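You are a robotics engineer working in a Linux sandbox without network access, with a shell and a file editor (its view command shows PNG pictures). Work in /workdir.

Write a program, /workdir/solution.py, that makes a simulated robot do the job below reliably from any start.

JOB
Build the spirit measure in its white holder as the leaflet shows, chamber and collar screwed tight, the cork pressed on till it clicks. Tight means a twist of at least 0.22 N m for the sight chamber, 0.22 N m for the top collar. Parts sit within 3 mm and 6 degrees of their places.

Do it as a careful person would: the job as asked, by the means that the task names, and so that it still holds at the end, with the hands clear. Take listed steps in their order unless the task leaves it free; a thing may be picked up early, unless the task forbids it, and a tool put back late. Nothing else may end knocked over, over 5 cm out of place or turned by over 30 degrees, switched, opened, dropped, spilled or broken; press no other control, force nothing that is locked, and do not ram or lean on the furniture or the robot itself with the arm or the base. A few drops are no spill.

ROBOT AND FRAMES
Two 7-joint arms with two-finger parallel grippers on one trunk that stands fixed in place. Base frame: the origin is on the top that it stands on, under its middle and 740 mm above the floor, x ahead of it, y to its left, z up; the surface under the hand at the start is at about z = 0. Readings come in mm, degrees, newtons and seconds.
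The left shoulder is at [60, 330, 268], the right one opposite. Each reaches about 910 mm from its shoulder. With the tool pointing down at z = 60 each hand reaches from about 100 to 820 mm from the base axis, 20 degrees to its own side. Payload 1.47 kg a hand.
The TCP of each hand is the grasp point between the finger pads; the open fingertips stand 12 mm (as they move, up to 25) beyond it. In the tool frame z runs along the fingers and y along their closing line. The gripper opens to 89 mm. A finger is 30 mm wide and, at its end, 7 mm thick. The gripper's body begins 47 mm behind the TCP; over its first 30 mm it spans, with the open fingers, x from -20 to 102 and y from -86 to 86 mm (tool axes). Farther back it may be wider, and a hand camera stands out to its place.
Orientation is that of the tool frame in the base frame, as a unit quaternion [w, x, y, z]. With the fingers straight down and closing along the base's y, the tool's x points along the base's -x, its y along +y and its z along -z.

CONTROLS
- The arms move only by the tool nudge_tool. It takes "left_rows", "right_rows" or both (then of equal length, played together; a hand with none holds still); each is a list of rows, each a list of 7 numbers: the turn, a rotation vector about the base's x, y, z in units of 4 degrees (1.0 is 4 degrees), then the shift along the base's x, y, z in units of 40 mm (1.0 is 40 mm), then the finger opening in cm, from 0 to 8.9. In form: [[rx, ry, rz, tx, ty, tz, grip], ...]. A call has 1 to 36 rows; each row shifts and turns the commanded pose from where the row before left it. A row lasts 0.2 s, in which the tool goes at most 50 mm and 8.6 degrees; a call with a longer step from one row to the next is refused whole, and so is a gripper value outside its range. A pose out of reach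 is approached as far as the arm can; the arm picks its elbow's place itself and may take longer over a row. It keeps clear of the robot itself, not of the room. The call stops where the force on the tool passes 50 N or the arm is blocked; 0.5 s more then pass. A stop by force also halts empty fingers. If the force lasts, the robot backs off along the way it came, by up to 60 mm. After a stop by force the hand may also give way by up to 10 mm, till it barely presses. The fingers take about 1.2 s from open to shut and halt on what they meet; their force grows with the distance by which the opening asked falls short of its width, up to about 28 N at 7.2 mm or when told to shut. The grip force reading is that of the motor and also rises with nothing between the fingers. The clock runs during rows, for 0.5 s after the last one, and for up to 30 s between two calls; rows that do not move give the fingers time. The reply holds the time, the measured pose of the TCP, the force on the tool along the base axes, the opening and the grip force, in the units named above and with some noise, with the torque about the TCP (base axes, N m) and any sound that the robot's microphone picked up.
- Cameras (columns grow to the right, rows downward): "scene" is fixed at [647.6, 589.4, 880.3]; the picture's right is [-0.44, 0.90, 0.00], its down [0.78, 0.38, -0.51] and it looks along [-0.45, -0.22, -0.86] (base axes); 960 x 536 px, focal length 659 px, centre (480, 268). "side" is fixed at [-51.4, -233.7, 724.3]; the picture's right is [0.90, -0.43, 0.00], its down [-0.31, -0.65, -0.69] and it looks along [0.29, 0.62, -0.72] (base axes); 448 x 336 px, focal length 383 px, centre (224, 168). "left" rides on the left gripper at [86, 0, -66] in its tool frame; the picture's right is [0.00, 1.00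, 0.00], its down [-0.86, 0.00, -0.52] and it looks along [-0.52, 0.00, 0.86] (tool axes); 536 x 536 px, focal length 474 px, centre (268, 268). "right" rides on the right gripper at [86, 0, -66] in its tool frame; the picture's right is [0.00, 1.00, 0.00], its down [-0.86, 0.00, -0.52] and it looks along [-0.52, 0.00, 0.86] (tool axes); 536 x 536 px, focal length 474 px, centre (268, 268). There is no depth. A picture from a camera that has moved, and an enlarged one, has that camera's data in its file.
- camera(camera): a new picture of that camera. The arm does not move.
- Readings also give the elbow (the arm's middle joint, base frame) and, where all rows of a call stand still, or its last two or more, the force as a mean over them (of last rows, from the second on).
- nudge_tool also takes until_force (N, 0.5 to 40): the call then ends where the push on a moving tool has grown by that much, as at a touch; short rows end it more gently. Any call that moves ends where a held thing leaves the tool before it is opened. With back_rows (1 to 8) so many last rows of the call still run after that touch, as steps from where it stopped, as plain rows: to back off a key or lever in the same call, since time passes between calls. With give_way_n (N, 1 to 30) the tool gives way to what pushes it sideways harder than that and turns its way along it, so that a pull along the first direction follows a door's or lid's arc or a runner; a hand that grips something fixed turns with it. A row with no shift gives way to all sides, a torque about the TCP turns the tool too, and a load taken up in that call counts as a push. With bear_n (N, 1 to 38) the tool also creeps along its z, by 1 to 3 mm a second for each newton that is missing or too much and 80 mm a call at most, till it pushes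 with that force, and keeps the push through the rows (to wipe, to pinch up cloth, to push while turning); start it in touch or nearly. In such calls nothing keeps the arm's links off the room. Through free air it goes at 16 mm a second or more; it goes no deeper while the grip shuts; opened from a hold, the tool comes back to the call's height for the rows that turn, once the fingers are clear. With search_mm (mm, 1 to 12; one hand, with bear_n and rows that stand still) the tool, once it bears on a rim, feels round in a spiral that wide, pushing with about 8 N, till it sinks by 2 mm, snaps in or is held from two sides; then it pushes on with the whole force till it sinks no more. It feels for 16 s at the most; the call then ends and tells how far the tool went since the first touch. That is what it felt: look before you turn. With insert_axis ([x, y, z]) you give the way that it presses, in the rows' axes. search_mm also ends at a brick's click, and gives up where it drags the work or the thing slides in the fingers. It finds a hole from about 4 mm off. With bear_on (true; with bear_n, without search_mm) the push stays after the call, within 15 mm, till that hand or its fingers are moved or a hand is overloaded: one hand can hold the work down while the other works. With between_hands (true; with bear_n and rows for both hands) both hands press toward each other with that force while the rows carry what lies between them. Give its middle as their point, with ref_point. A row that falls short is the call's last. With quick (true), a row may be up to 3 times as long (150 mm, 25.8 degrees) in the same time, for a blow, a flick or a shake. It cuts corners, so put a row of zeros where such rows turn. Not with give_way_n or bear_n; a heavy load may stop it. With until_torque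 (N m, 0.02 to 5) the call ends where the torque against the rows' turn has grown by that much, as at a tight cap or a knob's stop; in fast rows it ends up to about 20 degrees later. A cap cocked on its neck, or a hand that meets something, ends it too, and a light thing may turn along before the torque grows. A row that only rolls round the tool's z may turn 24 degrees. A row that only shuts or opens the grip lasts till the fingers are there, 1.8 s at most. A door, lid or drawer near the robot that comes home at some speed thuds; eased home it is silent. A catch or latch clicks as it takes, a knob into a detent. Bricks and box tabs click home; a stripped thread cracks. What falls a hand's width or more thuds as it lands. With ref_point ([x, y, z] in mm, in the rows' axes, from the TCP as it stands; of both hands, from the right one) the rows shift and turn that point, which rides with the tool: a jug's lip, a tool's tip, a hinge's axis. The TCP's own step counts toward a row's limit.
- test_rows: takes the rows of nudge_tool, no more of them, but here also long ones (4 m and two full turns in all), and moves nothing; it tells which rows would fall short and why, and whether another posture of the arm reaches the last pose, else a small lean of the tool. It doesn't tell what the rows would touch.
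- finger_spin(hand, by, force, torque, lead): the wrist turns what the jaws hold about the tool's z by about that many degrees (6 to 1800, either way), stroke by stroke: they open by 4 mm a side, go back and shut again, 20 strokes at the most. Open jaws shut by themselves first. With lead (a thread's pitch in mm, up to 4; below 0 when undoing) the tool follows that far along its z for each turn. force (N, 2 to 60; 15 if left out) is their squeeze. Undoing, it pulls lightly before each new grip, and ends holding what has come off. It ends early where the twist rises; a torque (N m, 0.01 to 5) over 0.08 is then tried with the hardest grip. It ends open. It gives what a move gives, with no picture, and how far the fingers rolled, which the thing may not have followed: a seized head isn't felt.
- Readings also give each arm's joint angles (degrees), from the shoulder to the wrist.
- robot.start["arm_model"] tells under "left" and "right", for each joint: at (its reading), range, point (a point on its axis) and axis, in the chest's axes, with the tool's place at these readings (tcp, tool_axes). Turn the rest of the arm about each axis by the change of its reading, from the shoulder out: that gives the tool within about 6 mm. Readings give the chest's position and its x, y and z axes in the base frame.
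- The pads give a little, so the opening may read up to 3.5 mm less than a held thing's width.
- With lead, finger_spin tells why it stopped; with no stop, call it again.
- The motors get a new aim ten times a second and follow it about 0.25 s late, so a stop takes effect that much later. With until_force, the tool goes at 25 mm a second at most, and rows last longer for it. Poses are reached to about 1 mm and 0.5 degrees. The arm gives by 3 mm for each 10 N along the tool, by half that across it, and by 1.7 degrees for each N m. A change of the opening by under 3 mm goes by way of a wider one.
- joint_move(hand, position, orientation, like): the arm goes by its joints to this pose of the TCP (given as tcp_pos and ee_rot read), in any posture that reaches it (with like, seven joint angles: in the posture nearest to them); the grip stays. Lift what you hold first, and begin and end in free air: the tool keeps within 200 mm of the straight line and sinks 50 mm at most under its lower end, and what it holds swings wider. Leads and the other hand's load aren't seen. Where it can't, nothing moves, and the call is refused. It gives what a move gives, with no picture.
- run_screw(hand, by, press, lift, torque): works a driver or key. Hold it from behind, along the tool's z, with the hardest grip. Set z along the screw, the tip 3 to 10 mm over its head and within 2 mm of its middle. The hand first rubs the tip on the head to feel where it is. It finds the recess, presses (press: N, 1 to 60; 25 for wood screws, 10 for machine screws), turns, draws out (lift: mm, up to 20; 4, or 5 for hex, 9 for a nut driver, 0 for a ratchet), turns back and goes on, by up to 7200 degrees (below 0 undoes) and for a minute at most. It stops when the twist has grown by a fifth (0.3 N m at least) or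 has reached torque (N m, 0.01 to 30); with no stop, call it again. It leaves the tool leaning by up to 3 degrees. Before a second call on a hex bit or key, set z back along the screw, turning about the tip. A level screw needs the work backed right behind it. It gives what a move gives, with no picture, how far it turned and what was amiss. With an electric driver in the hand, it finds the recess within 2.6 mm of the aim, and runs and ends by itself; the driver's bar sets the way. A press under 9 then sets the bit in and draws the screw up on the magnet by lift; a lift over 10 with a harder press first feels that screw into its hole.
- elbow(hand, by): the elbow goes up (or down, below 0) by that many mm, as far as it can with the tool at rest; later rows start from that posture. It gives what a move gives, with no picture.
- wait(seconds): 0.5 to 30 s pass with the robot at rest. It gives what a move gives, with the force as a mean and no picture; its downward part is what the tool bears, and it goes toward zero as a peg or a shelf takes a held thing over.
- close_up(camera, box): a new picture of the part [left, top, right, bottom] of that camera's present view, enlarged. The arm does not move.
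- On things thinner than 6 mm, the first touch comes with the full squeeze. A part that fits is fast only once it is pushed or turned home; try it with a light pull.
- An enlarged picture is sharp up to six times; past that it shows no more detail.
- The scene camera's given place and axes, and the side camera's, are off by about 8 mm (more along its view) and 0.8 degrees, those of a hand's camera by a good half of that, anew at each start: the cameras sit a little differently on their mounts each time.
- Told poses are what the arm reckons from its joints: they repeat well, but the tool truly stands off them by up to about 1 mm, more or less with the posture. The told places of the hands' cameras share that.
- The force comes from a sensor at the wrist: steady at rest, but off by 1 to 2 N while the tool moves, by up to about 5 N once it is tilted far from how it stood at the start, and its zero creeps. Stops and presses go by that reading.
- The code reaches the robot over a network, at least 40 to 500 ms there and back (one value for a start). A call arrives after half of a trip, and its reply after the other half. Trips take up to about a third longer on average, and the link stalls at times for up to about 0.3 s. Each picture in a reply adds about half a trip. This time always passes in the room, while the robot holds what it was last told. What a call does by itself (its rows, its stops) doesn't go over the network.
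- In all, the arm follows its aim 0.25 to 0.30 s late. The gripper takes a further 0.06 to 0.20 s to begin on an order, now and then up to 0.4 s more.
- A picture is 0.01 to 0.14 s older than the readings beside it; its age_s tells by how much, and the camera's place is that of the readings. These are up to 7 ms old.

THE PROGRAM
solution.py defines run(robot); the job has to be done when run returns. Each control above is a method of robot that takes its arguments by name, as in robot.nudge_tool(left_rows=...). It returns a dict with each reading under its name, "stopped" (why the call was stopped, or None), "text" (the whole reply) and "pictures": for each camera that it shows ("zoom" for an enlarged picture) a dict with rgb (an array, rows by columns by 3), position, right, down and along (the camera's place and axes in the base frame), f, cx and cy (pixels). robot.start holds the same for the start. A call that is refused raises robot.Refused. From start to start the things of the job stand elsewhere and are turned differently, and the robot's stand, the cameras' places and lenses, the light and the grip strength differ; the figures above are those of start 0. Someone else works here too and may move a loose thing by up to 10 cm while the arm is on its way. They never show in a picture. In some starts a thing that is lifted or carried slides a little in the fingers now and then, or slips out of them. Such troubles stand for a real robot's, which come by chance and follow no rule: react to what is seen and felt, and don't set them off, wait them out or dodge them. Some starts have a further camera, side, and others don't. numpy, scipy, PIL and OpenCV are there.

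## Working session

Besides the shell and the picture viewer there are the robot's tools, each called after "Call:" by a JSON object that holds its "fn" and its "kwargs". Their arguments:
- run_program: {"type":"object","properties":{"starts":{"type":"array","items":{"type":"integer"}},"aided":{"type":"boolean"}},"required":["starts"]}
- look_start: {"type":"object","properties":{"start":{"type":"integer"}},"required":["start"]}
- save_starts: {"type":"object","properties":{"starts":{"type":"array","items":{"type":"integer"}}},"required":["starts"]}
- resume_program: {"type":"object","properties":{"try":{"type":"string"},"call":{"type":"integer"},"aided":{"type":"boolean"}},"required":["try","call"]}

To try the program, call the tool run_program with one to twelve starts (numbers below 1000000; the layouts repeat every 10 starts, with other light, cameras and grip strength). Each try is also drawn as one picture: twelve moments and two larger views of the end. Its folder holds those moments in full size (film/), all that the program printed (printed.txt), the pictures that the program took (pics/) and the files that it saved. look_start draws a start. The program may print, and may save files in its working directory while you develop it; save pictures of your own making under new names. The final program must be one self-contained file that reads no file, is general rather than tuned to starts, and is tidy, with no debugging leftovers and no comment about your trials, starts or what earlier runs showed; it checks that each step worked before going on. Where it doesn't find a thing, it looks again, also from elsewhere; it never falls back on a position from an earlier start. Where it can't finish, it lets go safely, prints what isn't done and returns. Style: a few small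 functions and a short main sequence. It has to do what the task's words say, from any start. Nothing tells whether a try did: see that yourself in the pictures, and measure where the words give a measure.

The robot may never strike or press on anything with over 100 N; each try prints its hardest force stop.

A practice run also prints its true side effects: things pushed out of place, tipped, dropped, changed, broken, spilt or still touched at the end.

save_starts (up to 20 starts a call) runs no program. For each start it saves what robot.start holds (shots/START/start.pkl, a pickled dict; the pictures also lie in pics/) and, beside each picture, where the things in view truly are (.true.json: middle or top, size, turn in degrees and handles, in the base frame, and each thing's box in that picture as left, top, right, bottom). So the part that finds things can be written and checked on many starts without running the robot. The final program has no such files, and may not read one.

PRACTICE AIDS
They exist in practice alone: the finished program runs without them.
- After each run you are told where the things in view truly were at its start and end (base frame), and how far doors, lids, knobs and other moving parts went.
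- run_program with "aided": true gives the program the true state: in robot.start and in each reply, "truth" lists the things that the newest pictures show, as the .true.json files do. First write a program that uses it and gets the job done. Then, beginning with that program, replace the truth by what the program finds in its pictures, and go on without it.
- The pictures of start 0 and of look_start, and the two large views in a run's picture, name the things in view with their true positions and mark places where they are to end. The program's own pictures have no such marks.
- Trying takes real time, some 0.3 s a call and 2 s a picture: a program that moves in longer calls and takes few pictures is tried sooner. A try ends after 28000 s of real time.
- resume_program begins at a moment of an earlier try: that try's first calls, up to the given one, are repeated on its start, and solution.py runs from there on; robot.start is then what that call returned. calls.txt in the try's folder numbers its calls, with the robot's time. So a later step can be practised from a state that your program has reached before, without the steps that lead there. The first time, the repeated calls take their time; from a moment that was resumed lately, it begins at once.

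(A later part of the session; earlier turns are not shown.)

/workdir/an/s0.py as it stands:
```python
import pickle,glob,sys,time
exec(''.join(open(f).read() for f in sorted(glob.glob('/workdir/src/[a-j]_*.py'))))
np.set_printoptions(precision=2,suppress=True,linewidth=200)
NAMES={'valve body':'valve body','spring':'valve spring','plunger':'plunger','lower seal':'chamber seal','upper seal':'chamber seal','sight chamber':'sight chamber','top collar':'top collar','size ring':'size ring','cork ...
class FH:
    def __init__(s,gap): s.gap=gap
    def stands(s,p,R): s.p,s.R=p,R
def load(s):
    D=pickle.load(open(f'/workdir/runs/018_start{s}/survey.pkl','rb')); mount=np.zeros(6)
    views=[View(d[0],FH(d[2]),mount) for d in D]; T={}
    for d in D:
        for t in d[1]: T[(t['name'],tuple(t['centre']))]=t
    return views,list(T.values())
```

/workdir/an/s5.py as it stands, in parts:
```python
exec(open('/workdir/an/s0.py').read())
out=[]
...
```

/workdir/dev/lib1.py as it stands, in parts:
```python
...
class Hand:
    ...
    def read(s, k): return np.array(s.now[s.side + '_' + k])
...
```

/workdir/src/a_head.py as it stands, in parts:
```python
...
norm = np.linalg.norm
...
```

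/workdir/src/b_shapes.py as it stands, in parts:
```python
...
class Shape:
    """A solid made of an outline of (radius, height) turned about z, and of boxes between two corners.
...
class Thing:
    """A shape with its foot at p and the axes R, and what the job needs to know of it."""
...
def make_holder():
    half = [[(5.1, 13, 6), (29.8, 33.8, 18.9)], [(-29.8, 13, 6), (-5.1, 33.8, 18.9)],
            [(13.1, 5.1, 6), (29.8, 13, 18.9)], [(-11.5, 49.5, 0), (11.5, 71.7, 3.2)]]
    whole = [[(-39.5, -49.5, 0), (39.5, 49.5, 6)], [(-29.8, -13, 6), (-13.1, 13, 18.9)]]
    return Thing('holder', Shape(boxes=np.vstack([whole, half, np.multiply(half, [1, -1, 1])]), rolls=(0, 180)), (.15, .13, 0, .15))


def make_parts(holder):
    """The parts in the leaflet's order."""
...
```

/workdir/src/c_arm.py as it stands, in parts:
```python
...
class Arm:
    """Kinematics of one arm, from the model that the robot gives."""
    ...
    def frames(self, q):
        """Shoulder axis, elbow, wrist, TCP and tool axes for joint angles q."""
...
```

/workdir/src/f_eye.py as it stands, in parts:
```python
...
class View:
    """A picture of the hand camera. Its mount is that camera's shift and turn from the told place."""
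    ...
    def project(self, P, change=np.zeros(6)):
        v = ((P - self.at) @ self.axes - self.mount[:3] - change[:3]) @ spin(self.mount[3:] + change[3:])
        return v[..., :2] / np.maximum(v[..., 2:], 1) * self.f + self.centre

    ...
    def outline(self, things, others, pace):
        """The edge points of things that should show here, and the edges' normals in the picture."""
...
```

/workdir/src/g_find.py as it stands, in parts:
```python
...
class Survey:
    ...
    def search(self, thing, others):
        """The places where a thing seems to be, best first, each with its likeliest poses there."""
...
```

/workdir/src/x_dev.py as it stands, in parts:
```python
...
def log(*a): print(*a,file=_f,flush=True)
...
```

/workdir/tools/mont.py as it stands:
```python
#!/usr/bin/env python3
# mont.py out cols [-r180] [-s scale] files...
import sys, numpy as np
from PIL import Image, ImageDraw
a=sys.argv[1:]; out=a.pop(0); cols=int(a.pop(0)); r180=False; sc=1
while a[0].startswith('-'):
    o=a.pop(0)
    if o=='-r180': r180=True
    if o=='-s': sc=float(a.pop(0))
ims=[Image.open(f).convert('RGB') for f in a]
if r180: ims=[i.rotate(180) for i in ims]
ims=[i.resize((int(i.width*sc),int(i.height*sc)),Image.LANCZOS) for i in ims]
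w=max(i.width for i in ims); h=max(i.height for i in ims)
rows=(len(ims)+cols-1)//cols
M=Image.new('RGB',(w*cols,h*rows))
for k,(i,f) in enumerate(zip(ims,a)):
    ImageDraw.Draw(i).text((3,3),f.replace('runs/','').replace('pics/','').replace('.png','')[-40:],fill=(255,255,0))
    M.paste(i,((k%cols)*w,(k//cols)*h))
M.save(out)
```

```bash
cd /workdir; ls shots | head -50 | tr '\n' ' '; python3 - <<'E'
import json,glob
for s in range(40):
    T={}
    for f in glob.glob(f'shots/{s}/pics/*.true.json'):
        d=json.load(open(f))
        for t in (d if isinstance(d,list) else d.get('things',d)):
            T[t['name'],tuple(round(x/15) for x in t.get('centre',t.get('top',[0,0,0]))) if 'seal' in t['name'] else 0]=t
    print(s,[(k[0],[round(x) for x in t['centre']],t.get('tilt')) for k,t in T.items() if 'centre' in t and ('spring' in k[0] or t.get('tilt',0)>3)])
E
```

```text
0 1 10 11 12 13 14 15 16 17 18 19 2 20 21 22 23 24 25 26 27 28 29 3 30 31 32 33 34 35 36 37 38 39 4 5 6 7 8 9 0 [('valve spring', [196, 595, 13], 0)]
1 [('valve spring', [357, 609, 13], 0)]
2 [('valve spring', [417, 565, 13], 0)]
3 [('valve spring', [232, 281, 13], 0)]
4 [('valve spring', [225, 561, 13], 0)]
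5 [('valve spring', [363, 798, 13], 0)]
6 [('valve spring', [328, 352, 19], 0)]
7 [('valve spring', [240, 416, 7], 90)]
8 [('valve spring', [96, 419, 13], 0)]
9 [('valve spring', [340, 266, 13], 0)]
10 [('valve spring', [196, 595, 13], 0)]
11 [('valve spring', [357, 609, 13], 0)]
12 [('valve spring', [417, 565, 13], 0)]
13 [('valve spring', [232, 281, 13], 0)]
14 [('valve spring', [225, 561, 13], 0)]
15 [('valve spring', [363, 798, 13], 0)]
16 [('valve spring', [328, 352, 19], 0)]
17 [('valve spring', [240, 416, 7], 90)]
18 [('valve spring', [96, 419, 13], 0)]
19 [('valve spring', [340, 266, 13], 0)]
20 [('valve spring', [196, 595, 13], 0)]
21 [('valve spring', [357, 609, 13], 0)]
22 [('valve spring', [417, 565, 13], 0)]
23 [('valve spring', [232, 281, 13], 0)]
24 [('valve spring', [225, 561, 13], 0)]
25 [('valve spring', [363, 798, 13], 0)]
26 [('valve spring', [328, 352, 19], 0)]
27 [('valve spring', [240, 416, 7], 90)]
28 [('valve spring', [96, 419, 13], 0)]
29 [('valve spring', [340, 266, 13], 0)]
30 [('valve spring', [196, 595, 13], 0)]
31 [('valve spring', [357, 609, 13], 0)]
32 [('valve spring', [417, 565, 13], 0)]
33 [('valve spring', [232, 281, 13], 0)]
34 [('valve spring', [225, 561, 13], 0)]
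35 [('valve spring', [363, 798, 13], 0)]
36 [('valve spring', [328, 352, 19], 0)]
37 [('valve spring', [240, 416, 7], 90)]
38 [('valve spring', [96, 419, 13], 0)]
39 [('valve spring', [340, 266, 13], 0)]
```

```bash
cd /workdir; python3 tools/mont.py /tmp/m.png 4 -s 0.9 runs/030_start6/v025.jpg runs/030_start6/v026.jpg runs/030_start6/v035.jpg runs/030_start6/v036.jpg runs/030_start7/v025.jpg runs/030_start7/v026.jpg runs/030_start7/v063.jpg runs/030_start7/v064.jpg
```

```text
(no output)
```

View /tmp/m.png

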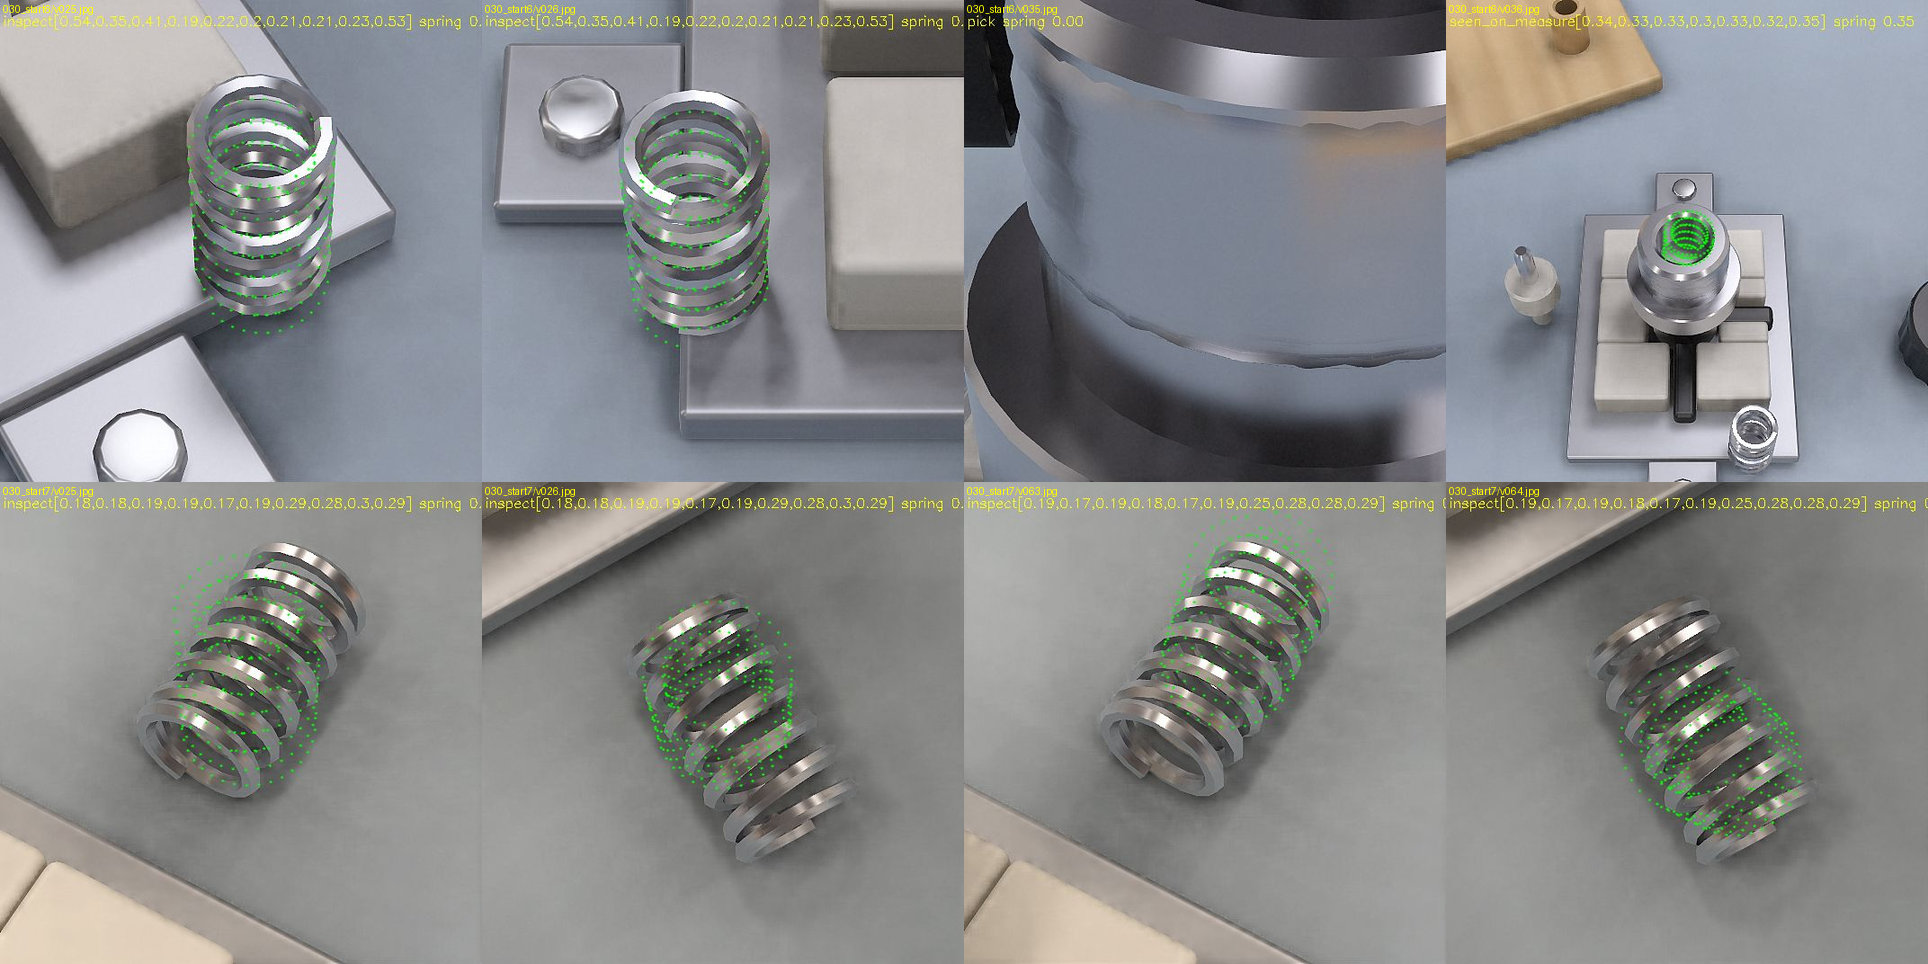

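```bash
cd /workdir; grep -av "^    #" runs/030_start3/log.txt | grep -aE "chamber|LOCATE|TROUBLE|REVIEW|seen_on" | cut -c1-200 | head -50
```

```text
LOCATE holder call 3 t=6 real=4
  SEARCH sight chamber [(0.4, 174, -12, 0), (0.28, 298, 172, 90), (0.26, 324, 184, 90), (0.25, 312, 206, 90)]
  FIT inspect[0.16,0.15,0.11,0.16] sight chamber v19 m=0.16 p=[267.6 170.2   9.7] d=[ 2.3 -1.8 -9.5] lean=86.2 yaw=-1 ERR=[125.5 179.9 -22.1] tilt=0
  FIT inspect[0.19,0.2,0.13,0.18] sight chamber v21 m=0.18 p=[342.1 180.4   9.8] d=[18.1 29.1 -9.4] lean=85.8 yaw=161 ERR=[134.2 203.  -21.7] tilt=0
  FIT inspect[0.16,0.16,0.13,0.15] sight chamber v23 m=0.15 p=[344.1 207.5  13.9] d=[-0.6  1.5 -5.3] lean=87.8 yaw=-179 ERR=[134.1 217.2 -18.8] tilt=0
  FIT inspect[0.17,0.18,0.16,0.17] sight chamber v25 m=0.17 p=[265.3 228.5  24.5] d=[-48.7  25.2   5.3] lean=85.3 yaw=0 ERR=[123.1 239.8  -6.7] tilt=0
  FIT inspect[0.13,0.11,0.14,0.15] sight chamber v27 m=0.15 p=[292.4 205.   17.1] d=[  8.4 -25.   17.1] lean=94.5 yaw=-100 ERR=[120.1 249.7 -19.5] tilt=0
LOCATE holder call 207 t=410 real=414
REVIEW sight chamber call 239 t=466 real=457
  FIT seen_on_measure[0.18,0.17,0.19] sight chamber v58 m=0.19 p=[305.8 198.6  45.5] d=[ 1.  -1.2 -6.5] lean=2.9 yaw=0 ERR=[129.1 211.1  45.5] tilt=0
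  FIT seen_on_measure[0.65,0.56,0.65,0.56,0.65,0.36,0.64,0.41,0.65] valve body v60 m=0.65 p=[305.4 199.    6. ] d=[ 0.4 -0.6 -0. ] lean=0.1 yaw=0 ERR=[-0.2  0.1 -0. ] tilt=0
  FIT seen_on_measure[0.69,0.67,0.69,0.56,0.58,0.55,0.68] spring v62 m=0.68 p=[304.7 198.5  49.9] d=[-0.7 -0.6 -2.1] lean=3.5 yaw=-119 ERR=[-0.5 -0.5 -2.1] tilt=0
  FIT seen_on_measure[0.81,0.81,0.81] plunger v64 m=0.81 p=[305.2 198.3  57.9] d=[ 0.2 -0.2  2. ] lean=0.1 yaw=-119 ERR=[ 0.2 -0.7 -0.1] tilt=0
  FIT seen_on_measure[0.72,0.72,0.44,0.41,0.4,0.38,0.51,0.47,0.72] lower seal v66 m=0.72 p=[305.1 199.   46.3] d=[-0.3 -0.2  0.3] lean=1.1 yaw=0 ERR=[ 0.1 -0.1  0.3] tilt=0
  SEARCH sight chamber [(0.41, 174, -12, 0), (0.38, 298, 166, 90), (0.34, 328, 230, 0), (0.33, 298, 232, 90)]
  FIT inspect[0.65,0.23,0.65] sight chamber v72 m=0.65 p=[175.3 -11.8   0.2] d=[1.3 0.2 0.2] lean=0.1 yaw=-0 ERR=[-0.7 -0.8  0.2] tilt=0
  TROUBLE in pick: the spring is not seen in the fingers
  TROUBLE in add: the spring is not seen in the fingers
LOCATE holder call 277 t=567 real=621
REVIEW spring call 310 t=622 real=666
  FIT seen_on_measure[0.54,0.57,0.58,0.53,0.58,0.64,0.61] spring v79 m=0.61 p=[306.5 198.8  59.3] d=[ 1.1 -0.3  7.3] lean=4.4 yaw=-115 ERR=[-0.3  0.3  7.3] tilt=0
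  FIT seen_on_measure[0.65,0.58,0.65,0.59,0.66,0.46,0.45,0.37,0.65] valve body v81 m=0.65 p=[305.4 198.8   5.5] d=[ 0.4 -0.8 -0.5] lean=0.1 yaw=1 ERR=[-0.2 -0.  -0.5] tilt=0
  FIT seen_on_measure[0.19,0.18,0.2] plunger v83 m=0.20 p=[310.1 200.8  61. ] d=[ 4.   1.8 -4.3] lean=7.3 yaw=-114 ERR=[ 47.  148.8  60.8] tilt=0
  FIT seen_on_measure[0.75,0.75,0.4,0.39,0.36,0.4,0.44,0.46,0.75] lower seal v85 m=0.75 p=[305.2 198.4  45.9] d=[-0.2 -0.5  0.4] lean=1.2 yaw=1 ERR=[ 0.2  0.3 -0.1] tilt=0
  SEARCH sight chamber [(0.4, 174, -12, 0), (0.22, 284, 232, 0), (0.22, 282, 168, 0), (0.21, 328, 230, 0)]
  TROUBLE in pick: the spring is not in the fingers
  TROUBLE in add: the spring is not in the fingers
LOCATE holder call 327 t=664 real=709
REVIEW spring call 359 t=721 real=753
  FIT seen_on_measure[0.52,0.55,0.51,0.58,0.59,0.52,0.59] spring v88 m=0.59 p=[305.2 201.1  57.4] d=[-0.2  2.2  6. ] lean=3.5 yaw=130 ERR=[-0.3 -0.5  5.4] tilt=0
  FIT seen_on_measure[0.64,0.57,0.64,0.56,0.64,0.36,0.64,0.38,0.64] valve body v90 m=0.64 p=[304.7 199.8   5.8] d=[-0.3  0.1 -0.2] lean=0.1 yaw=1 ERR=[ 0.1 -0.1 -0.2] tilt=0
  FIT seen_on_measure[0.76,0.76,0.4,0.39,0.35,0.47,0.47,0.42,0.76] lower seal v92 m=0.76 p=[304.6 199.2  46. ] d=[-0.1 -0.6  0.2] lean=0.9 yaw=1 ERR=[-0.4 -0.8  0. ] tilt=0
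  SEARCH sight chamber [(0.41, 176, -12, 0), (0.25, 282, 168, 0), (0.23, 312, 236, 90), (0.21, 284, 232, 0)]
  TROUBLE in put_on: the arm cannot get there
  TROUBLE in add: the arm cannot get there
LOCATE holder call 387 t=786 real=824
REVIEW spring call 419 t=841 real=865
  FIT seen_on_measure[0.41,0.4,0.38,0.38,0.37,0.38,0.4] spring v101 m=0.40 p=[303.2 197.9  34. ] d=[ -1.5  -1.9 -17.9] lean=7.3 yaw=8 ERR=[-111.6  -89.5   33.9] tilt=0
  FIT seen_on_measure[0.65,0.6,0.66,0.59,0.65,0.6,0.66,0.57,0.66] valve body v103 m=0.66 p=[304.6 200.    6. ] d=[-0.4  0.4  0. ] lean=0.2 yaw=-179 ERR=[-12.8  -0.9   0. ] tilt=0
  FIT seen_on_measure[0.76,0.76,0.44,0.39,0.36,0.46,0.45,0.48,0.76] lower seal v105 m=0.76 p=[304.5 199.6  46.1] d=[-0.1 -0.5  0.1] lean=1.4 yaw=-179 ERR=[-0.6 -0.4  0.1] tilt=0
  SEARCH sight chamber [(0.4, 174, -12, 0), (0.25, 282, 168, 0), (0.23, 324, 236, 90), (0.22, 282, 232, 0)]
  TROUBLE in put_on: the arm cannot get there
  TROUBLE in add: the arm cannot get there
LOCATE holder call 444 t=898 real=923
REVIEW spring call 473 t=947 real=962
  FIT seen_on_measure[0.38,0.39,0.34,0.37,0.35,0.35,0.41] spring v111 m=0.41 p=[310.8 204.6  40.6] d=[  6.2   4.5 -11.4] lean=25.1 yaw=-37 ERR=[-111.1 -173.2   39.4] tilt=0
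  FIT seen_on_measure[0.66,0.59,0.65,0.58,0.65,0.59,0.65,0.58,0.65] valve body v113 m=0.65 p=[304.4 200.3   5.8] d=[-0.6  0.6 -0.2] lean=0.2 yaw=0 ERR=[-0.1 -0.6 -0.2] tilt=0
  FIT seen_on_measure[0.76,0.76,0.44,0.36,0.43,0.42,0.45,0.48,0.76] lower seal v115 m=0.76 p=[304.4 199.8  46. ] d=[-0.1 -0.6  0.1] lean=0.6 yaw=0 ERR=[-0.6 -0.3 -0. ] tilt=0
```

```bash
cd /workdir; grep -an -B14 -A3 "TROUBLE in [^a]" runs/030_start4/log.txt | cut -c1-220 | head -130
```

```text
217-  SLID lower seal [ 2.   0.6 -1.3] 14.5
218-    #211 346s nudge  p=[304.1 285.9  66. ] lean=21 yaw=-102 gap=38.3 g=1.6 F=[0.  0.2 0.4]    
219-  FIT check_grip lower seal v61 m=0.49 p=[307.2 300.6  54.1] d=[-0.1 -0.   0.1] lean=3.5 yaw=-101 ERR=[1.3 0.8 1.1] tilt=6
220-  FIT check_grip lower seal v62 m=0.49 p=[307.1 300.5  54. ] d=[-0. -0. -0.] lean=4.7 yaw=-100 ERR=[1.3 0.6 1. ] tilt=6
221-  SLID lower seal [ 1.8  0.5 -3.3] 3.5
222-    #213 348s nudge  p=[304.2 285.7  66. ] lean=21 yaw=-102 gap=54.1 g=0.0 F=[0.3 0.1 0.5]    
223-    #214 350s nudge  p=[302.9 272.1 139.8] lean=21 yaw=-102 gap=54.1 g=0.1 F=[ 0.2 -0.1  0. ]    
224-  FIT measure[0.64,0.64] lower seal v63 m=0.64 p=[306.8 300.2  45.9] d=[ 0.5 -0.9 -0.1] lean=0.5 yaw=-101 ERR=[ 0.8  0.2 -0.1] tilt=0
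225-ADD sight chamber call 215 t=350 real=386
226-PICK sight chamber call 215 t=350 real=386
227-    #216 351s nudge  p=[303.  272.  139.6] lean=21 yaw=-102 gap=54.1 g=0.1 F=[-0.3  0.2  0. ]    
228-    #217 353s joint  p=[369.1 191.5 138.5] lean=0 yaw=-105 gap=54.1 g=0.1 F=[0.1 0.1 0.3] q=[ 22 -18   2 151   1  47  98]   
229-    #219 356s nudge 5 p=[369.1 191.7  95.8] lean=0 yaw=-105 gap=54.1 g=0.0 F=[0.1 0.1 0.3]    
230-  FIT pick sight chamber v64 m=0.04 p=[370.1 191.9  -0.1] d=[ 1.   0.9 -0.1] lean=0.0 yaw=-0 ERR=[-31.9  90.9  -0.1] tilt=0
231:  TROUBLE in pick: the sight chamber is no longer where it was
232-  TROUBLE in add: the sight chamber is no longer where it was
233-LET_GO  call 220 t=356 real=393
234-    #221 358s nudge  p=[368.8 191.7 135.9] lean=0 yaw=-105 gap=54.1 g=0.1 F=[0.2 0.2 0.3]    
--
283-  FIT inspect[0.62,0.23,0.2,0.62] sight chamber v81 m=0.62 p=[403.8 101.    0.1] d=[-0.2 -1.   0.1] lean=0.2 yaw=0 ERR=[1.7 0.  0.1] tilt=0
284-ADD spring call 274 t=449 real=483
285-PICK spring call 274 t=449 real=483
286-    #275 452s nudge  p=[423.6 113.6 146.8] lean=0 yaw=-150 gap=29.7 g=0.0 F=[-0.1 -0.4  0.3]    
287-    #276 456s joint  p=[308.8 303.4 175.1] lean=3 yaw=148 gap=29.7 g=0.0 F=[ 0.1 -0.1  0.4] q=[  7 -41  -2 160   0  63 -27]   
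288-    #278 460s nudge 5 p=[307.5 302.4 102.8] lean=3 yaw=148 gap=29.7 g=0.0 F=[-0.1 -0.1  0.3]    
289-  FIT pick spring v83 m=0.43 p=[305.1 301.3  48.8] d=[-1.1  0.1  0.3] lean=2.7 yaw=-76 ERR=[-0.4  0.6 -3.2] tilt=0
290-    #280 476s nudge  p=[305.7 302.8  99.4] lean=3 yaw=148 gap=29.7 g=0.0 F=[-0.2 -0.1  0.4]    
291-    #281 478s nudge 4 p=[305.8 302.4  90.2] lean=3 yaw=148 gap=29.7 g=0.1 F=[-0.2  0.   0.3]    
292-    #282 480s nudge  p=[306.6 302.4  91.6] lean=2 yaw=148 gap=17.5 g=13.2 F=[-0.4  0.   4.3]    
293-    #283 483s nudge  p=[305.6 302.6 150.1] lean=3 yaw=148 gap=17.5 g=12.7 F=[-0.2  0.  -0.1]    
294-    #284 484s nudge  p=[305.9 302.6 170.2] lean=3 yaw=148 gap=17.5 g=12.5 F=[0.1 0.1 0. ]    
295-  FIT check_grip spring v84 m=0.09 p=[304.8 302.1 128.1] d=[-0.1  0.  -0. ] lean=2.7 yaw=-87 ERR=[ 0.3  2.5 76.1] tilt=0
296-  FIT check_grip spring v85 m=0.14 p=[306.8 302.9 133.3] d=[ 0.2 -0.1  0.1] lean=3.1 yaw=-63 ERR=[ 2.2  2.3 81.3] tilt=0
297:  TROUBLE in pick: the spring is not seen in the fingers
298-  TROUBLE in add: the spring is not seen in the fingers
299-LET_GO  call 285 t=484 real=593
300-    #286 487s nudge  p=[306.5 302.5 210.2] lean=3 yaw=148 gap=17.5 g=13.2 F=[0.2 0.2 0. ]    
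--
352-    #339 579s joint  p=[327.8 367.2 122. ] lean=0 yaw=-90 gap=88.8 g=0.0 F=[0.2 0.2 0.3] q=[ -9 -32   1 164   1  47  81]   
353-    #341 582s joint  p=[347.3 332.5 121.6] lean=0 yaw=150 gap=88.8 g=0.1 F=[0.1 0.4 0.2] q=[ -1 -27   0 162   0  46 -30]   
354-  FIT inspect[0.12,0.15,0.12,0.14,0.14,0.13,0.23,0.23,0.18,0.24] spring v102 m=0.24 p=[348.3 329.6   5. ] d=[ 20.3 -27.6  -2.5] lean=87.8 yaw=-98 ERR=[ 30.3  29.2 -59.5] tilt=0
355-    #343 587s joint  p=[257.8 154.2 133. ] lean=10 yaw=-180 gap=88.8 g=0.1 F=[0.  0.5 0.3] q=[ 29 -36   7 165  17  51  24]   
356-    #344 589s joint  p=[ 81.8  74.2 146.5] lean=20 yaw=-150 gap=88.8 g=0.1 F=[0.1 0.7 0.2] q=[ 58 -44  13 168  35  57  78]   
357-    #345 590s joint  p=[ 75.9  70.1 107.1] lean=20 yaw=-150 gap=88.8 g=0.1 F=[-0.1  0.3  0.2] q=[ 64 -36  12 172  39  46  76]   
358-    #347 592s joint  p=[ 82.   74.1 146.6] lean=20 yaw=-150 gap=88.8 g=0.0 F=[0.1 0.2 0.1] q=[ 59 -44  12 168  34  57  78]   
359-    #348 595s joint  p=[ 64.2 134.6 160.8] lean=6 yaw=57 gap=88.8 g=0.0 F=[0.2 0.2 0.1] q=[ 98 -69 -14 175 -11  69 -27]   
360-    #349 598s joint  p=[ 23.6 107.6 146.9] lean=20 yaw=-90 gap=88.8 g=0.0 F=[0.3 0.2 0. ] q=[ 139  -94  -43  181  -58   81 -130]   
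361-    #350 599s joint  p=[120.7  67.4 225.3] lean=42 yaw=-0 gap=88.8 g=0.1 F=[0.  0.3 0.2] q=[ 89 -91 -46 180 -31  52 -91]   
362-    #351 602s joint  p=[351.3 200.8 340.3] lean=74 yaw=109 gap=88.8 g=0.0 F=[ 0.1 -0.2  0. ] q=[ 41 -90 -51 179  -6  23 -50]   
363-    #352 604s joint  p=[308.5 591.5 378.3] lean=91 yaw=-74 gap=88.8 g=0.0 F=[-0.3 -0.4  0.3] q=[ -8 -88 -55 177  18  -5 -10]   
364-    #353 606s joint  p=[-116.5  678.2  296. ] lean=82 yaw=11 gap=88.8 g=0.1 F=[-0.2  0.2  0.5] q=[-58 -86 -59 176  44 -33  30]   
365-    #354 608s joint  p=[-277.8  537.1  300.6] lean=69 yaw=69 gap=88.8 g=0.1 F=[-0.1  0.7  0.4] q=[-85 -68 -42 168  66 -39  50] OFF [-106.  -84.  -62.  174.   70.  -62.   69.] stopped (left hand): the arm was blocked 
366:  TROUBLE in locate: the arm was stopped: stopped (left hand): the arm was blocked (forearm on the robot's body); the commanded pose is now the measured one
367-LET_GO  call 354 t=608 real=707
368-    #355 609s nudge  p=[-274.8  538.2  304.6] lean=69 yaw=68 gap=88.8 g=0.1 F=[-0.1  0.5  0.6]  stopped in row 2 (left hand): the arm was blocked (forearm on the robot's body); the comma  
369-LOCATE holder call 355 t=609 real=708
370-    #356 611s joint  p=[-274.9  546.7  328.8] lean=73 yaw=63 gap=88.8 g=0.1 F=[0.1 0.7 0.4] q=[-86 -68 -39 167  66 -37  50] OFF [-119.  -74.  -25.  167.   51.   -4.   73.] stopped (left hand): the arm was blocked; th
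371:  TROUBLE in locate: the arm was stopped: stopped (left hand): the arm was blocked; the commanded pose is now the measured one
372-LET_GO  call 356 t=611 real=709
373-    #357 612s nudge  p=[-259.7  528.6  360.7] lean=73 yaw=63 gap=88.8 g=0.0 F=[-0.1  0.6  0.4]    
374-LOCATE holder call 357 t=612 real=710
--
531-    #505 999s nudge  p=[306.2 302.7 212.6] lean=0 yaw=58 gap=58.7 g=0.0 F=[0.2 0.4 0.1]    
532-  FIT measure[0.77,0.76] top collar v141 m=0.76 p=[305.8 300.5 108.6] d=[-0.4 -0.3  0.6] lean=0.5 yaw=45 ERR=[0.6 0.4 0.6] tilt=0
533-ADD size ring call 506 t=999 real=1197
534-PICK size ring call 506 t=999 real=1197
535-    #507 1000s nudge  p=[306.3 302.9 212.3] lean=0 yaw=58 gap=58.7 g=0.0 F=[ 0.2  0.1 -0.2]    
536-    #508 1003s joint  p=[427.6 279.6 150.1] lean=0 yaw=75 gap=58.7 g=0.1 F=[0.1 0.3 0.1] q=[  9 -13  -1 144   0  49 -97]   
537-    #509 1004s joint  p=[427.5 279.4 109.5] lean=0 yaw=75 gap=58.7 g=0.0 F=[-0.2 -0.3 -0.1] q=[  9  -8  -2 147   0  41 -97]   
538-    #511 1008s nudge 5 p=[427.2 279.8  39.1] lean=0 yaw=75 gap=58.7 g=0.1 F=[0.3 0.3 0. ]    
539-  FIT pick size ring v142 m=0.79 p=[426.5 280.5   0.3] d=[-0.5  0.4  0.3] lean=0.0 yaw=0 ERR=[ 1.5  0.5 -0.2] tilt=0
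540-    #513 1009s nudge  p=[426.5 280.1  35.7] lean=0 yaw=75 gap=58.7 g=0.0 F=[ 0.2  0.4 -0.1]    
541-    #514 1011s nudge 4 p=[426.7 280.1  25.6] lean=0 yaw=75 gap=58.7 g=0.1 F=[ 0.1  0.2 -0.1]    
542-    #515 1012s nudge  p=[426.6 280.1  25.6] lean=0 yaw=75 gap=43.2 g=11.8 F=[0.  0.2 0. ]    
543-    #516 1014s nudge  p=[427.1 279.8  40.3] lean=0 yaw=75 gap=37.6 g=0.1 F=[0.  0.3 0. ]  stopped in row 4 (left hand): the held thing left the tool; the commanded pose is now the   
544-    #517 1016s nudge  p=[426.6 280.  110.5] lean=0 yaw=75 gap=37.6 g=0.0 F=[-0.1  0.1  0. ]    
545:  TROUBLE in pick: the size ring is not in the fingers
546-  TROUBLE in add: the size ring is not in the fingers
547-LET_GO  call 518 t=1016 real=1211
548-    #519 1018s nudge  p=[427.  279.9 150.4] lean=0 yaw=75 gap=37.6 g=0.0 F=[ 0.2 -0.1 -0.1]    
```

```bash
cd /workdir; ls runs/030_start7/pics | head -40 | tr '\n' ' '; ls runs/030_start7/pics | wc -l; cat runs/030_start7/pics/$(ls runs/030_start7/pics | grep zoom | grep json | head -1); head -60 runs/030_start7/calls.txt | tr '\n' ';'; du -sh runs/030_start7; grep -a "#" runs/030_start8/log.txt | grep -a joint | awk -F'q=' '{print $2}' | awk '{gsub(/[\[\]]/,""); if ($2<-65) print}' | head -20
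```

```text
000_left.json 000_left.png 000_right.json 000_right.png 000_scene.json 000_scene.png 000_side.json 000_side.png 005_left.json 005_left.png 007_left.json 007_left.png 009_left.json 009_left.png 013_left.json 013_left.png 016_left.json 016_left.png 019_left.json 019_left.png 022_left.json 022_left.png 026_left.json 026_left.png 031_left.json 031_left.png 035_left.json 035_left.png 039_zoom.json 039_zoom.png 043_zoom.json 043_zoom.png 047_zoom.json 047_zoom.png 050_zoom.json 050_zoom.png 053_zoom.json 053_zoom.png 057_zoom.json 057_zoom.png 226
{"position": [417.8, 395.8, 185.3], "right": [-0.0002, -1.0, 0.001], "down": [-0.8559, 0.0006, 0.5172], "along": [-0.5172, -0.0007, -0.8559], "f": 672.0, "cx": 269.4, "cy": 268.0, "age_s": 0.021}1 2.0 s joint_move;2 3.9 s joint_move;3 5.7 s joint_move;4 5.7 s camera;5 7.5 s joint_move;6 7.5 s camera;7 9.2 s joint_move;8 9.3 s camera;9 11.4 s joint_move;10 12.7 s joint_move;11 12.8 s camera;12 14.9 s joint_move;13 16.2 s joint_move;14 16.2 s camera;15 18.6 s joint_move;16 18.7 s camera;17 20.9 s joint_move;18 22.1 s joint_move;19 22.1 s camera;20 24.3 s joint_move;21 25.6 s joint_move;22 25.6 s camera;23 28.6 s joint_move;24 31.4 s joint_move;25 34.1 s joint_move;26 34.2 s camera;27 35.7 s joint_move;28 37.8 s joint_move;29 37.9 s camera;30 45.2 s joint_move;31 47.0 s joint_move;32 47.0 s close_up;33 49.4 s joint_move;34 51.5 s joint_move;35 51.6 s close_up;36 54.8 s joint_move;37 57.8 s joint_move;38 57.9 s close_up;39 60.2 s joint_move;40 62.4 s joint_move;41 62.5 s close_up;42 70.9 s joint_move;43 71.0 s close_up;44 74.2 s joint_move;45 77.3 s joint_move;46 77.4 s close_up;47 79.8 s joint_move;48 82.7 s joint_move;49 82.8 s close_up;50 86.0 s joint_move;51 86.1 s close_up;52 89.8 s joint_move;53 91.2 s joint_move;54 91.3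 s close_up;55 94.5 s joint_move;56 94.6 s close_up;57 97.7 s joint_move;58 97.8 s close_up;59 101.0 s joint_move;60 103.4 s joint_move;116M	runs/030_start7
```

```bash
cd /workdir; mkdir -p old/src_v2 && cp src/*.py old/src_v2/; cat > an/d0.py <<'E'
exec(open('/workdir/an/s0.py').read())
import os,re,json,resource
def mkview(d,mount=None):
    v=View.__new__(View); v.rgb,v.f,v.centre,v.axes,v.at=d['rgb'],d['f'],d['centre'],d['axes'],d['at']; v.mount=d['mount'].copy() if mount is None else mount
    v.fingers=[Thing('f',Shape(boxes=b),R=R,p=p) for b,R,p in d['fing']]
    v.shades=cv2.GaussianBlur(np.log(v.rgb.astype(np.float32)+25),(0,0),1.1); v.slopes=[cv2.Sobel(v.shades,-1,*o,scale=1/8) for o in((1,0),(0,1))]
    return v
def num(f): return int(re.findall(r'_(\d+)\.pkl',f)[0])
def surveys(run):
    return sorted(glob.glob(f'/workdir/runs/{run}/survey_*.pkl'),key=num)
def state_after(run,n):
    fs=[f for f in sorted(glob.glob(f'/workdir/runs/{run}/state_*.pkl'),key=num) if num(f)>=n]
    return pickle.load(open(fs[0],'rb')) if fs else None
def things_of(st):
    holder=make_holder(); parts=make_parts(holder)
    for t,(p,R) in zip([holder,*parts],st['things']): t.p,t.R=p,R
    return holder,parts,[p for p in parts if p.name in st['built']]
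def pic(run,name,mount,gap=89):
    j=json.load(open(f'/workdir/runs/{run}/pics/{name}.json')); j['rgb']=cv2.imread(f'/workdir/runs/{run}/pics/{name}.png')[...,::-1].copy()
    return View(j,FH(gap),mount)
def draw(view,things,others=(),tag=''):
    im=(255*(view.rgb/255.)**.75).astype(np.uint8).copy()
    P,N=view.outline(things,others,1.2)
    for q in view.project(P): cv2.circle(im,tuple(np.round(q*16).astype(int)),12,(0,255,0),-1,cv2.LINE_AA,4)
    im=im[::-1,::-1,::-1].copy(); cv2.putText(im,tag,(3,28),0,.5,(0,255,255),1); return im
BASE=np.array([60.,330,268])
E
cat > an/d1.py <<'E'
exec(open('/workdir/an/d0.py').read())
run='030_start7'; f=surveys(run)[0]; D=pickle.load(open(f,'rb')); st=state_after(run,num(f))
print([(t['name'],np.round(t['centre']).tolist()) for t in D['truth'] if 'centre' in t])
ims=[]
for run in ['030_start%d'%k for k in range(3,10)]:
    f=surveys(run)[0]; D=pickle.load(open(f,'rb')); st=state_after(run,num(f)); views=[mkview(d,st['mount']) for d in D['views']]
    c=np.array([t for t in D['truth'] if t['name']=='valve spring'][0]['centre']); row=[]
    for v in views:
        u=v.project(c)
        if np.all((u>25)&(u<510)):
            x,y=u.astype(int); row.append(cv2.resize(v.rgb[y-24:y+24,x-24:x+24,::-1],(240,240),interpolation=cv2.INTER_CUBIC))
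    ims.append(np.hstack((row+[np.zeros((240,240,3),np.uint8)]*6)[:6]))
cv2.imwrite('/tmp/m.png',np.vstack(ims))
print(resource.getrusage(0).ru_maxrss/1e3)
E
OMP_NUM_THREADS=1 python3 an/d1.py
```

```text
[('valve body', [233.0, 292.0, 30.0]), ('valve spring', [240.0, 416.0, 7.0]), ('plunger', [141.0, 580.0, 25.0]), ('chamber seal', [256.0, 618.0, 21.0]), ('chamber seal', [251.0, 538.0, 21.0]), ('size ring', [381.0, 249.0, 6.0]), ('sight chamber', [430.0, 426.0, 34.0]), ('top collar', [415.0, 336.0, 27.0]), ('bottle cork', [180.0, 213.0, 13.0]), ('shaker tray', [285.0, -380.0, 7.0]), ('drying board', [293.0, 576.0, 16.0]), ('divider', [380.0, 745.0, 34.0]), ('divider rest', [380.0, 745.0, 10.0]), ('straw cup', [513.0, 750.0, 35.0]), ('measure leaflet', [599.0, 396.0, 133.0]), ('shaker mat', [255.0, 35.0, 3.0]), ('small shaker', [250.0, -153.0, 68.0]), ('shaker leaflet', [559.0, -180.0, 133.0]), ('neck seal', [335.0, -302.0, 9.0])]
334.712
```

View /tmp/m.png

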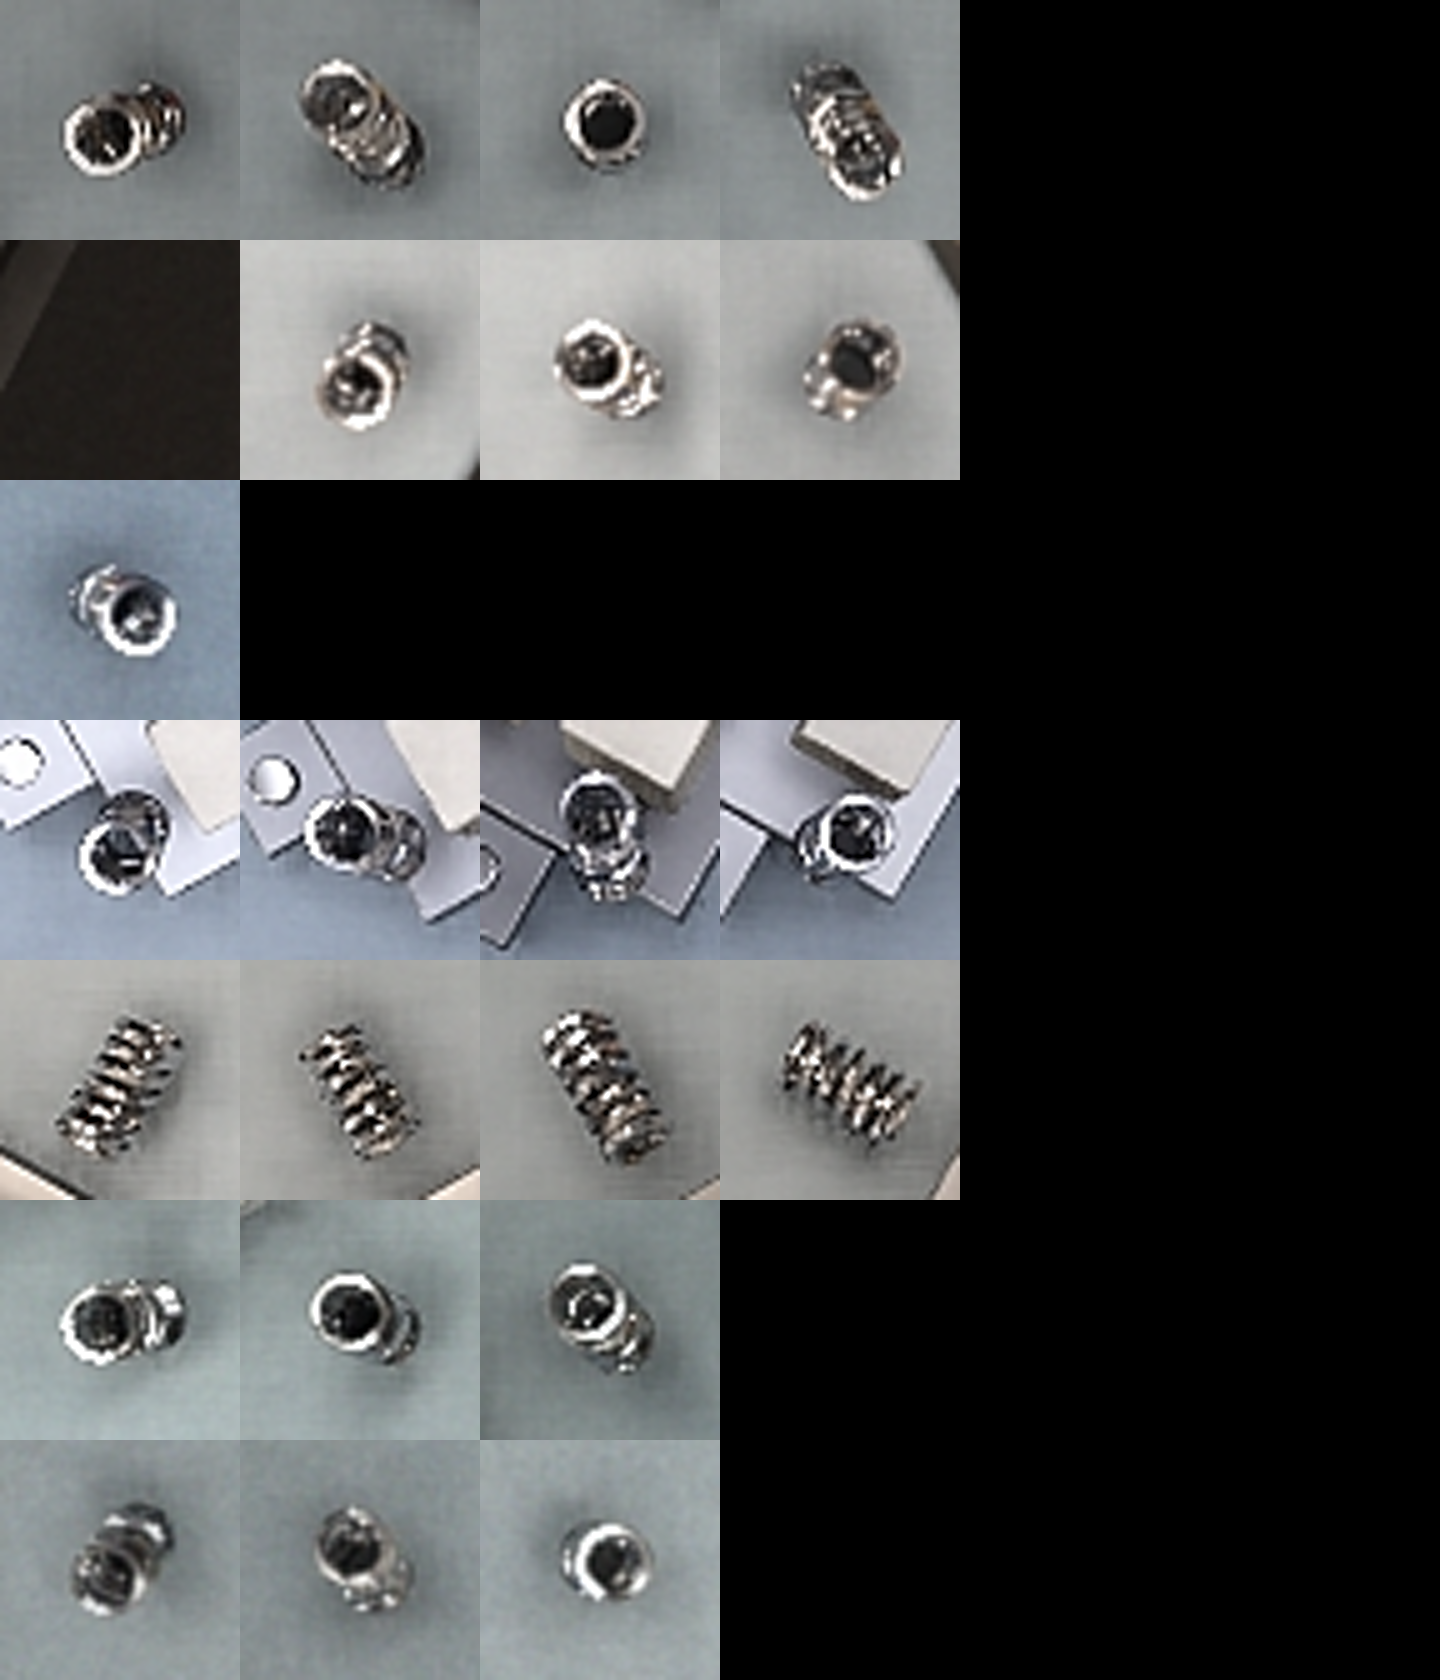

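```bash
cd /workdir; cat > an/d2.py <<'E'
exec(open('/workdir/an/d0.py').read())
st=pickle.load(open('/workdir/shots/0/start.pkl','rb')); arm=Arm(st,'left')
Q=[];tag=[]
for f in sorted(glob.glob('/workdir/runs/0[23][0-9]_start*/log.txt')):
    if int(f.split('/')[3][:3])<25: continue
    for l in open(f,errors='ignore'):
        m=re.search(r'#(\d+) .*joint .*q=\[([^\]]*)\]',l)
        if m and int(m[1])>3: Q.append([float(x) for x in m[2].split()]); tag.append((f.split('/')[3],m[1]))
Q=np.array(Q); _,el,wr,p,R=arm.frames(Q)
print(len(Q)); print(np.percentile(Q,[0,1,5,50,95,99,100],axis=0))
d=norm(el[:,:2],axis=1); print('elbow from mast',np.percentile(d,[0,1,5,50]))
for i in np.argsort(Q[:,1])[:25]: print(tag[i],Q[i],p[i].round(),el[i].round())
print(arm.range)
D=pickle.load(open(surveys('030_start7')[0],'rb'))
for t in D['truth']: print({k:v for k,v in t.items() if k in('name','size','centre')})
E
OMP_NUM_THREADS=1 python3 an/d2.py
```

```text
1054
[[-153.    -94.    -63.     59.    -58.    -79.   -151.  ]
 [-120.35  -72.35  -40.41   65.    -23.     25.65 -150.  ]
 [ -92.    -50.35  -10.     71.    -19.     44.   -140.  ]
 [ -12.    -25.      1.    146.     -1.     68.     17.  ]
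 [  63.     17.     16.    169.     21.    117.    149.  ]
 [  80.88   20.     17.    173.47   36.88  119.    151.  ]
 [ 139.     27.     23.    181.    100.    120.    152.  ]]
elbow from mast [ 76.79 172.07 229.9  323.85]
('030_start4', '349') [ 139.  -94.  -43.  181.  -58.   81. -130.] [ 25. 109. 145.] [306. 496. 286.]
('030_start4', '350') [ 89. -91. -46. 180. -31.  52. -91.] [120.  69. 220.] [ 93. 624. 299.]
('030_start4', '351') [ 41. -90. -51. 179.  -6.  23. -50.] [350. 198. 338.] [-134.  553.  301.]
('030_start4', '352') [ -8. -88. -55. 177.  18.  -5. -10.] [309. 591. 378.] [-235.  332.  308.]
('030_start4', '353') [-58. -86. -59. 176.  44. -33.  30.] [-117.  677.  294.] [-132.  107.  315.]
('030_start4', '359') [-153.  -81.  -11.  160.   31.   37.   99.] [-203.  459.  483.] [306. 193. 365.]
('030_start7', '119') [ 56. -80. -52. 172.  25. -11. -18.] [444. 265. 378.] [-64. 588. 351.]
('030_start7', '118') [ 38. -79. -46. 175. -15.  28. -75.] [369. 223. 294.] [-138.  532.  360.]
('030_start7', '117') [  21.  -79.  -39.  177.  -53.   67. -134.] [299. 395. 158.] [-189.  461.  364.]
('030_start7', '120') [ 70. -76. -59. 171.  57. -47.  48.] [458. 346. 238.] [  7. 606. 365.]
('030_start4', '358') [-123.  -75.  -19.  161.   61.    2.   66.] [-247.  492.  509.] [193.  94. 392.]
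('030_start7', '121') [ 85. -70. -63. 168. 100. -79. 101.] [304. 397. 118.] [ 83. 600. 391.]
('030_start4', '348') [ 98. -69. -14. 175. -11.  69. -27.] [ 65. 136. 158.] [108. 581. 421.]
('030_start4', '354') [-85. -68. -42. 168.  66. -39.  50.] [-279.  536.  308.] [  3.  77. 414.]
('030_start4', '356') [-86. -68. -39. 167.  66. -37.  50.] [-277.  543.  332.] [  9.  76. 416.]
('030_start4', '288') [ -22.  -58.  -37.  170.  -34.   66. -151.] [183. 511. 133.] [-162.  274.  459.]
('030_start4', '360') [-127.  -57.   -4.  141.    6.   74.  118.] [-104.  555.  386.] [188. 154. 472.]
('030_start7', '116') [ 17. -57. -19. 168. -27.  72. -68.] [266. 377. 164.] [-144.  410.  469.]
('030_start4', '71') [118. -56.  -4. 174. -15.  79. -29.] [ 50. 191. 128.] [164. 517. 475.]
('030_start8', '73') [-66. -56.  17. 175.  24.  79.  22.] [178. 403. 115.] [-13. 127. 473.]
('030_start9', '103') [ 21. -56. -22. 171. -42.  64. -86.] [299. 392. 156.] [-134.  425.  472.]
('030_start8', '75') [-32. -55.  10. 173.  14.  71.  12.] [224. 376. 129.] [-113.  211.  478.]
('030_start8', '76') [  1. -54.   4. 171.   3.  63.   1.] [270. 315. 149.] [-146.  330.  483.]
('030_start4', '478') [  49.  -53.  -11.  168.  -21.   61. -116.] [270. 206. 171.] [-66. 490. 486.]
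('030_start6', '54') [-63. -53.   0. 173.   1.  60.  87.] [158. 515. 135.] [-32. 149. 486.]
[[-175.  175.]
 [-116.  118.]
 [-175.  175.]
 [  -3.  181.]
 [-175.  175.]
 [ -95.  178.]
 [-175.  175.]]
{'name': 'valve body', 'centre': [233.0, 292.0, 30.0], 'size': [78.0, 51.0, 60.0]}
{'name': 'valve spring', 'centre': [240.0, 416.0, 7.0], 'size': [16.0, 15.0, 26.0]}
{'name': 'plunger', 'centre': [141.0, 580.0, 25.0], 'size': [18.0, 18.0, 50.0]}
{'name': 'chamber seal', 'centre': [256.0, 618.0, 21.0], 'size': [39.0, 39.0, 6.0]}
{'name': 'chamber seal', 'centre': [251.0, 538.0, 21.0], 'size': [39.0, 39.0, 6.0]}
{'name': 'size ring', 'centre': [381.0, 249.0, 6.0], 'size': [44.0, 44.0, 11.0]}
{'name': 'sight chamber', 'centre': [430.0, 426.0, 34.0], 'size': [38.0, 38.0, 68.0]}
{'name': 'top collar', 'centre': [415.0, 336.0, 27.0], 'size': [40.0, 40.0, 54.0]}
{'name': 'bottle cork', 'centre': [180.0, 213.0, 13.0], 'size': [26.0, 26.0, 26.0]}
{'name': 'shaker tray', 'centre': [285.0, -380.0, 7.0], 'size': [260.0, 220.0, 14.0]}
{'name': 'drying board', 'centre': [293.0, 576.0, 16.0], 'size': [150.0, 150.0, 32.0]}
{'name': 'divider', 'centre': [380.0, 745.0, 34.0], 'size': [165.0, 5.0, 55.0]}
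{'name': 'divider rest', 'centre': [380.0, 745.0, 10.0], 'size': [100.0, 44.0, 20.0]}
{'name': 'straw cup', 'centre': [513.0, 750.0, 35.0], 'size': [50.0, 50.0, 70.0]}
{'name': 'measure leaflet', 'centre': [599.0, 396.0, 133.0], 'size': [420.0, 193.0, 265.0]}
{'name': 'shaker mat', 'centre': [255.0, 35.0, 3.0], 'size': [170.0, 150.0, 6.0]}
{'name': 'small shaker', 'centre': [250.0, -153.0, 68.0], 'size': [96.0, 61.0, 135.0]}
{'name': 'shaker leaflet', 'centre': [559.0, -180.0, 133.0], 'size': [420.0, 193.0, 265.0]}
{'name': 'neck seal', 'centre': [335.0, -302.0, 9.0], 'size': [44.0, 44.0, 8.0]}
```

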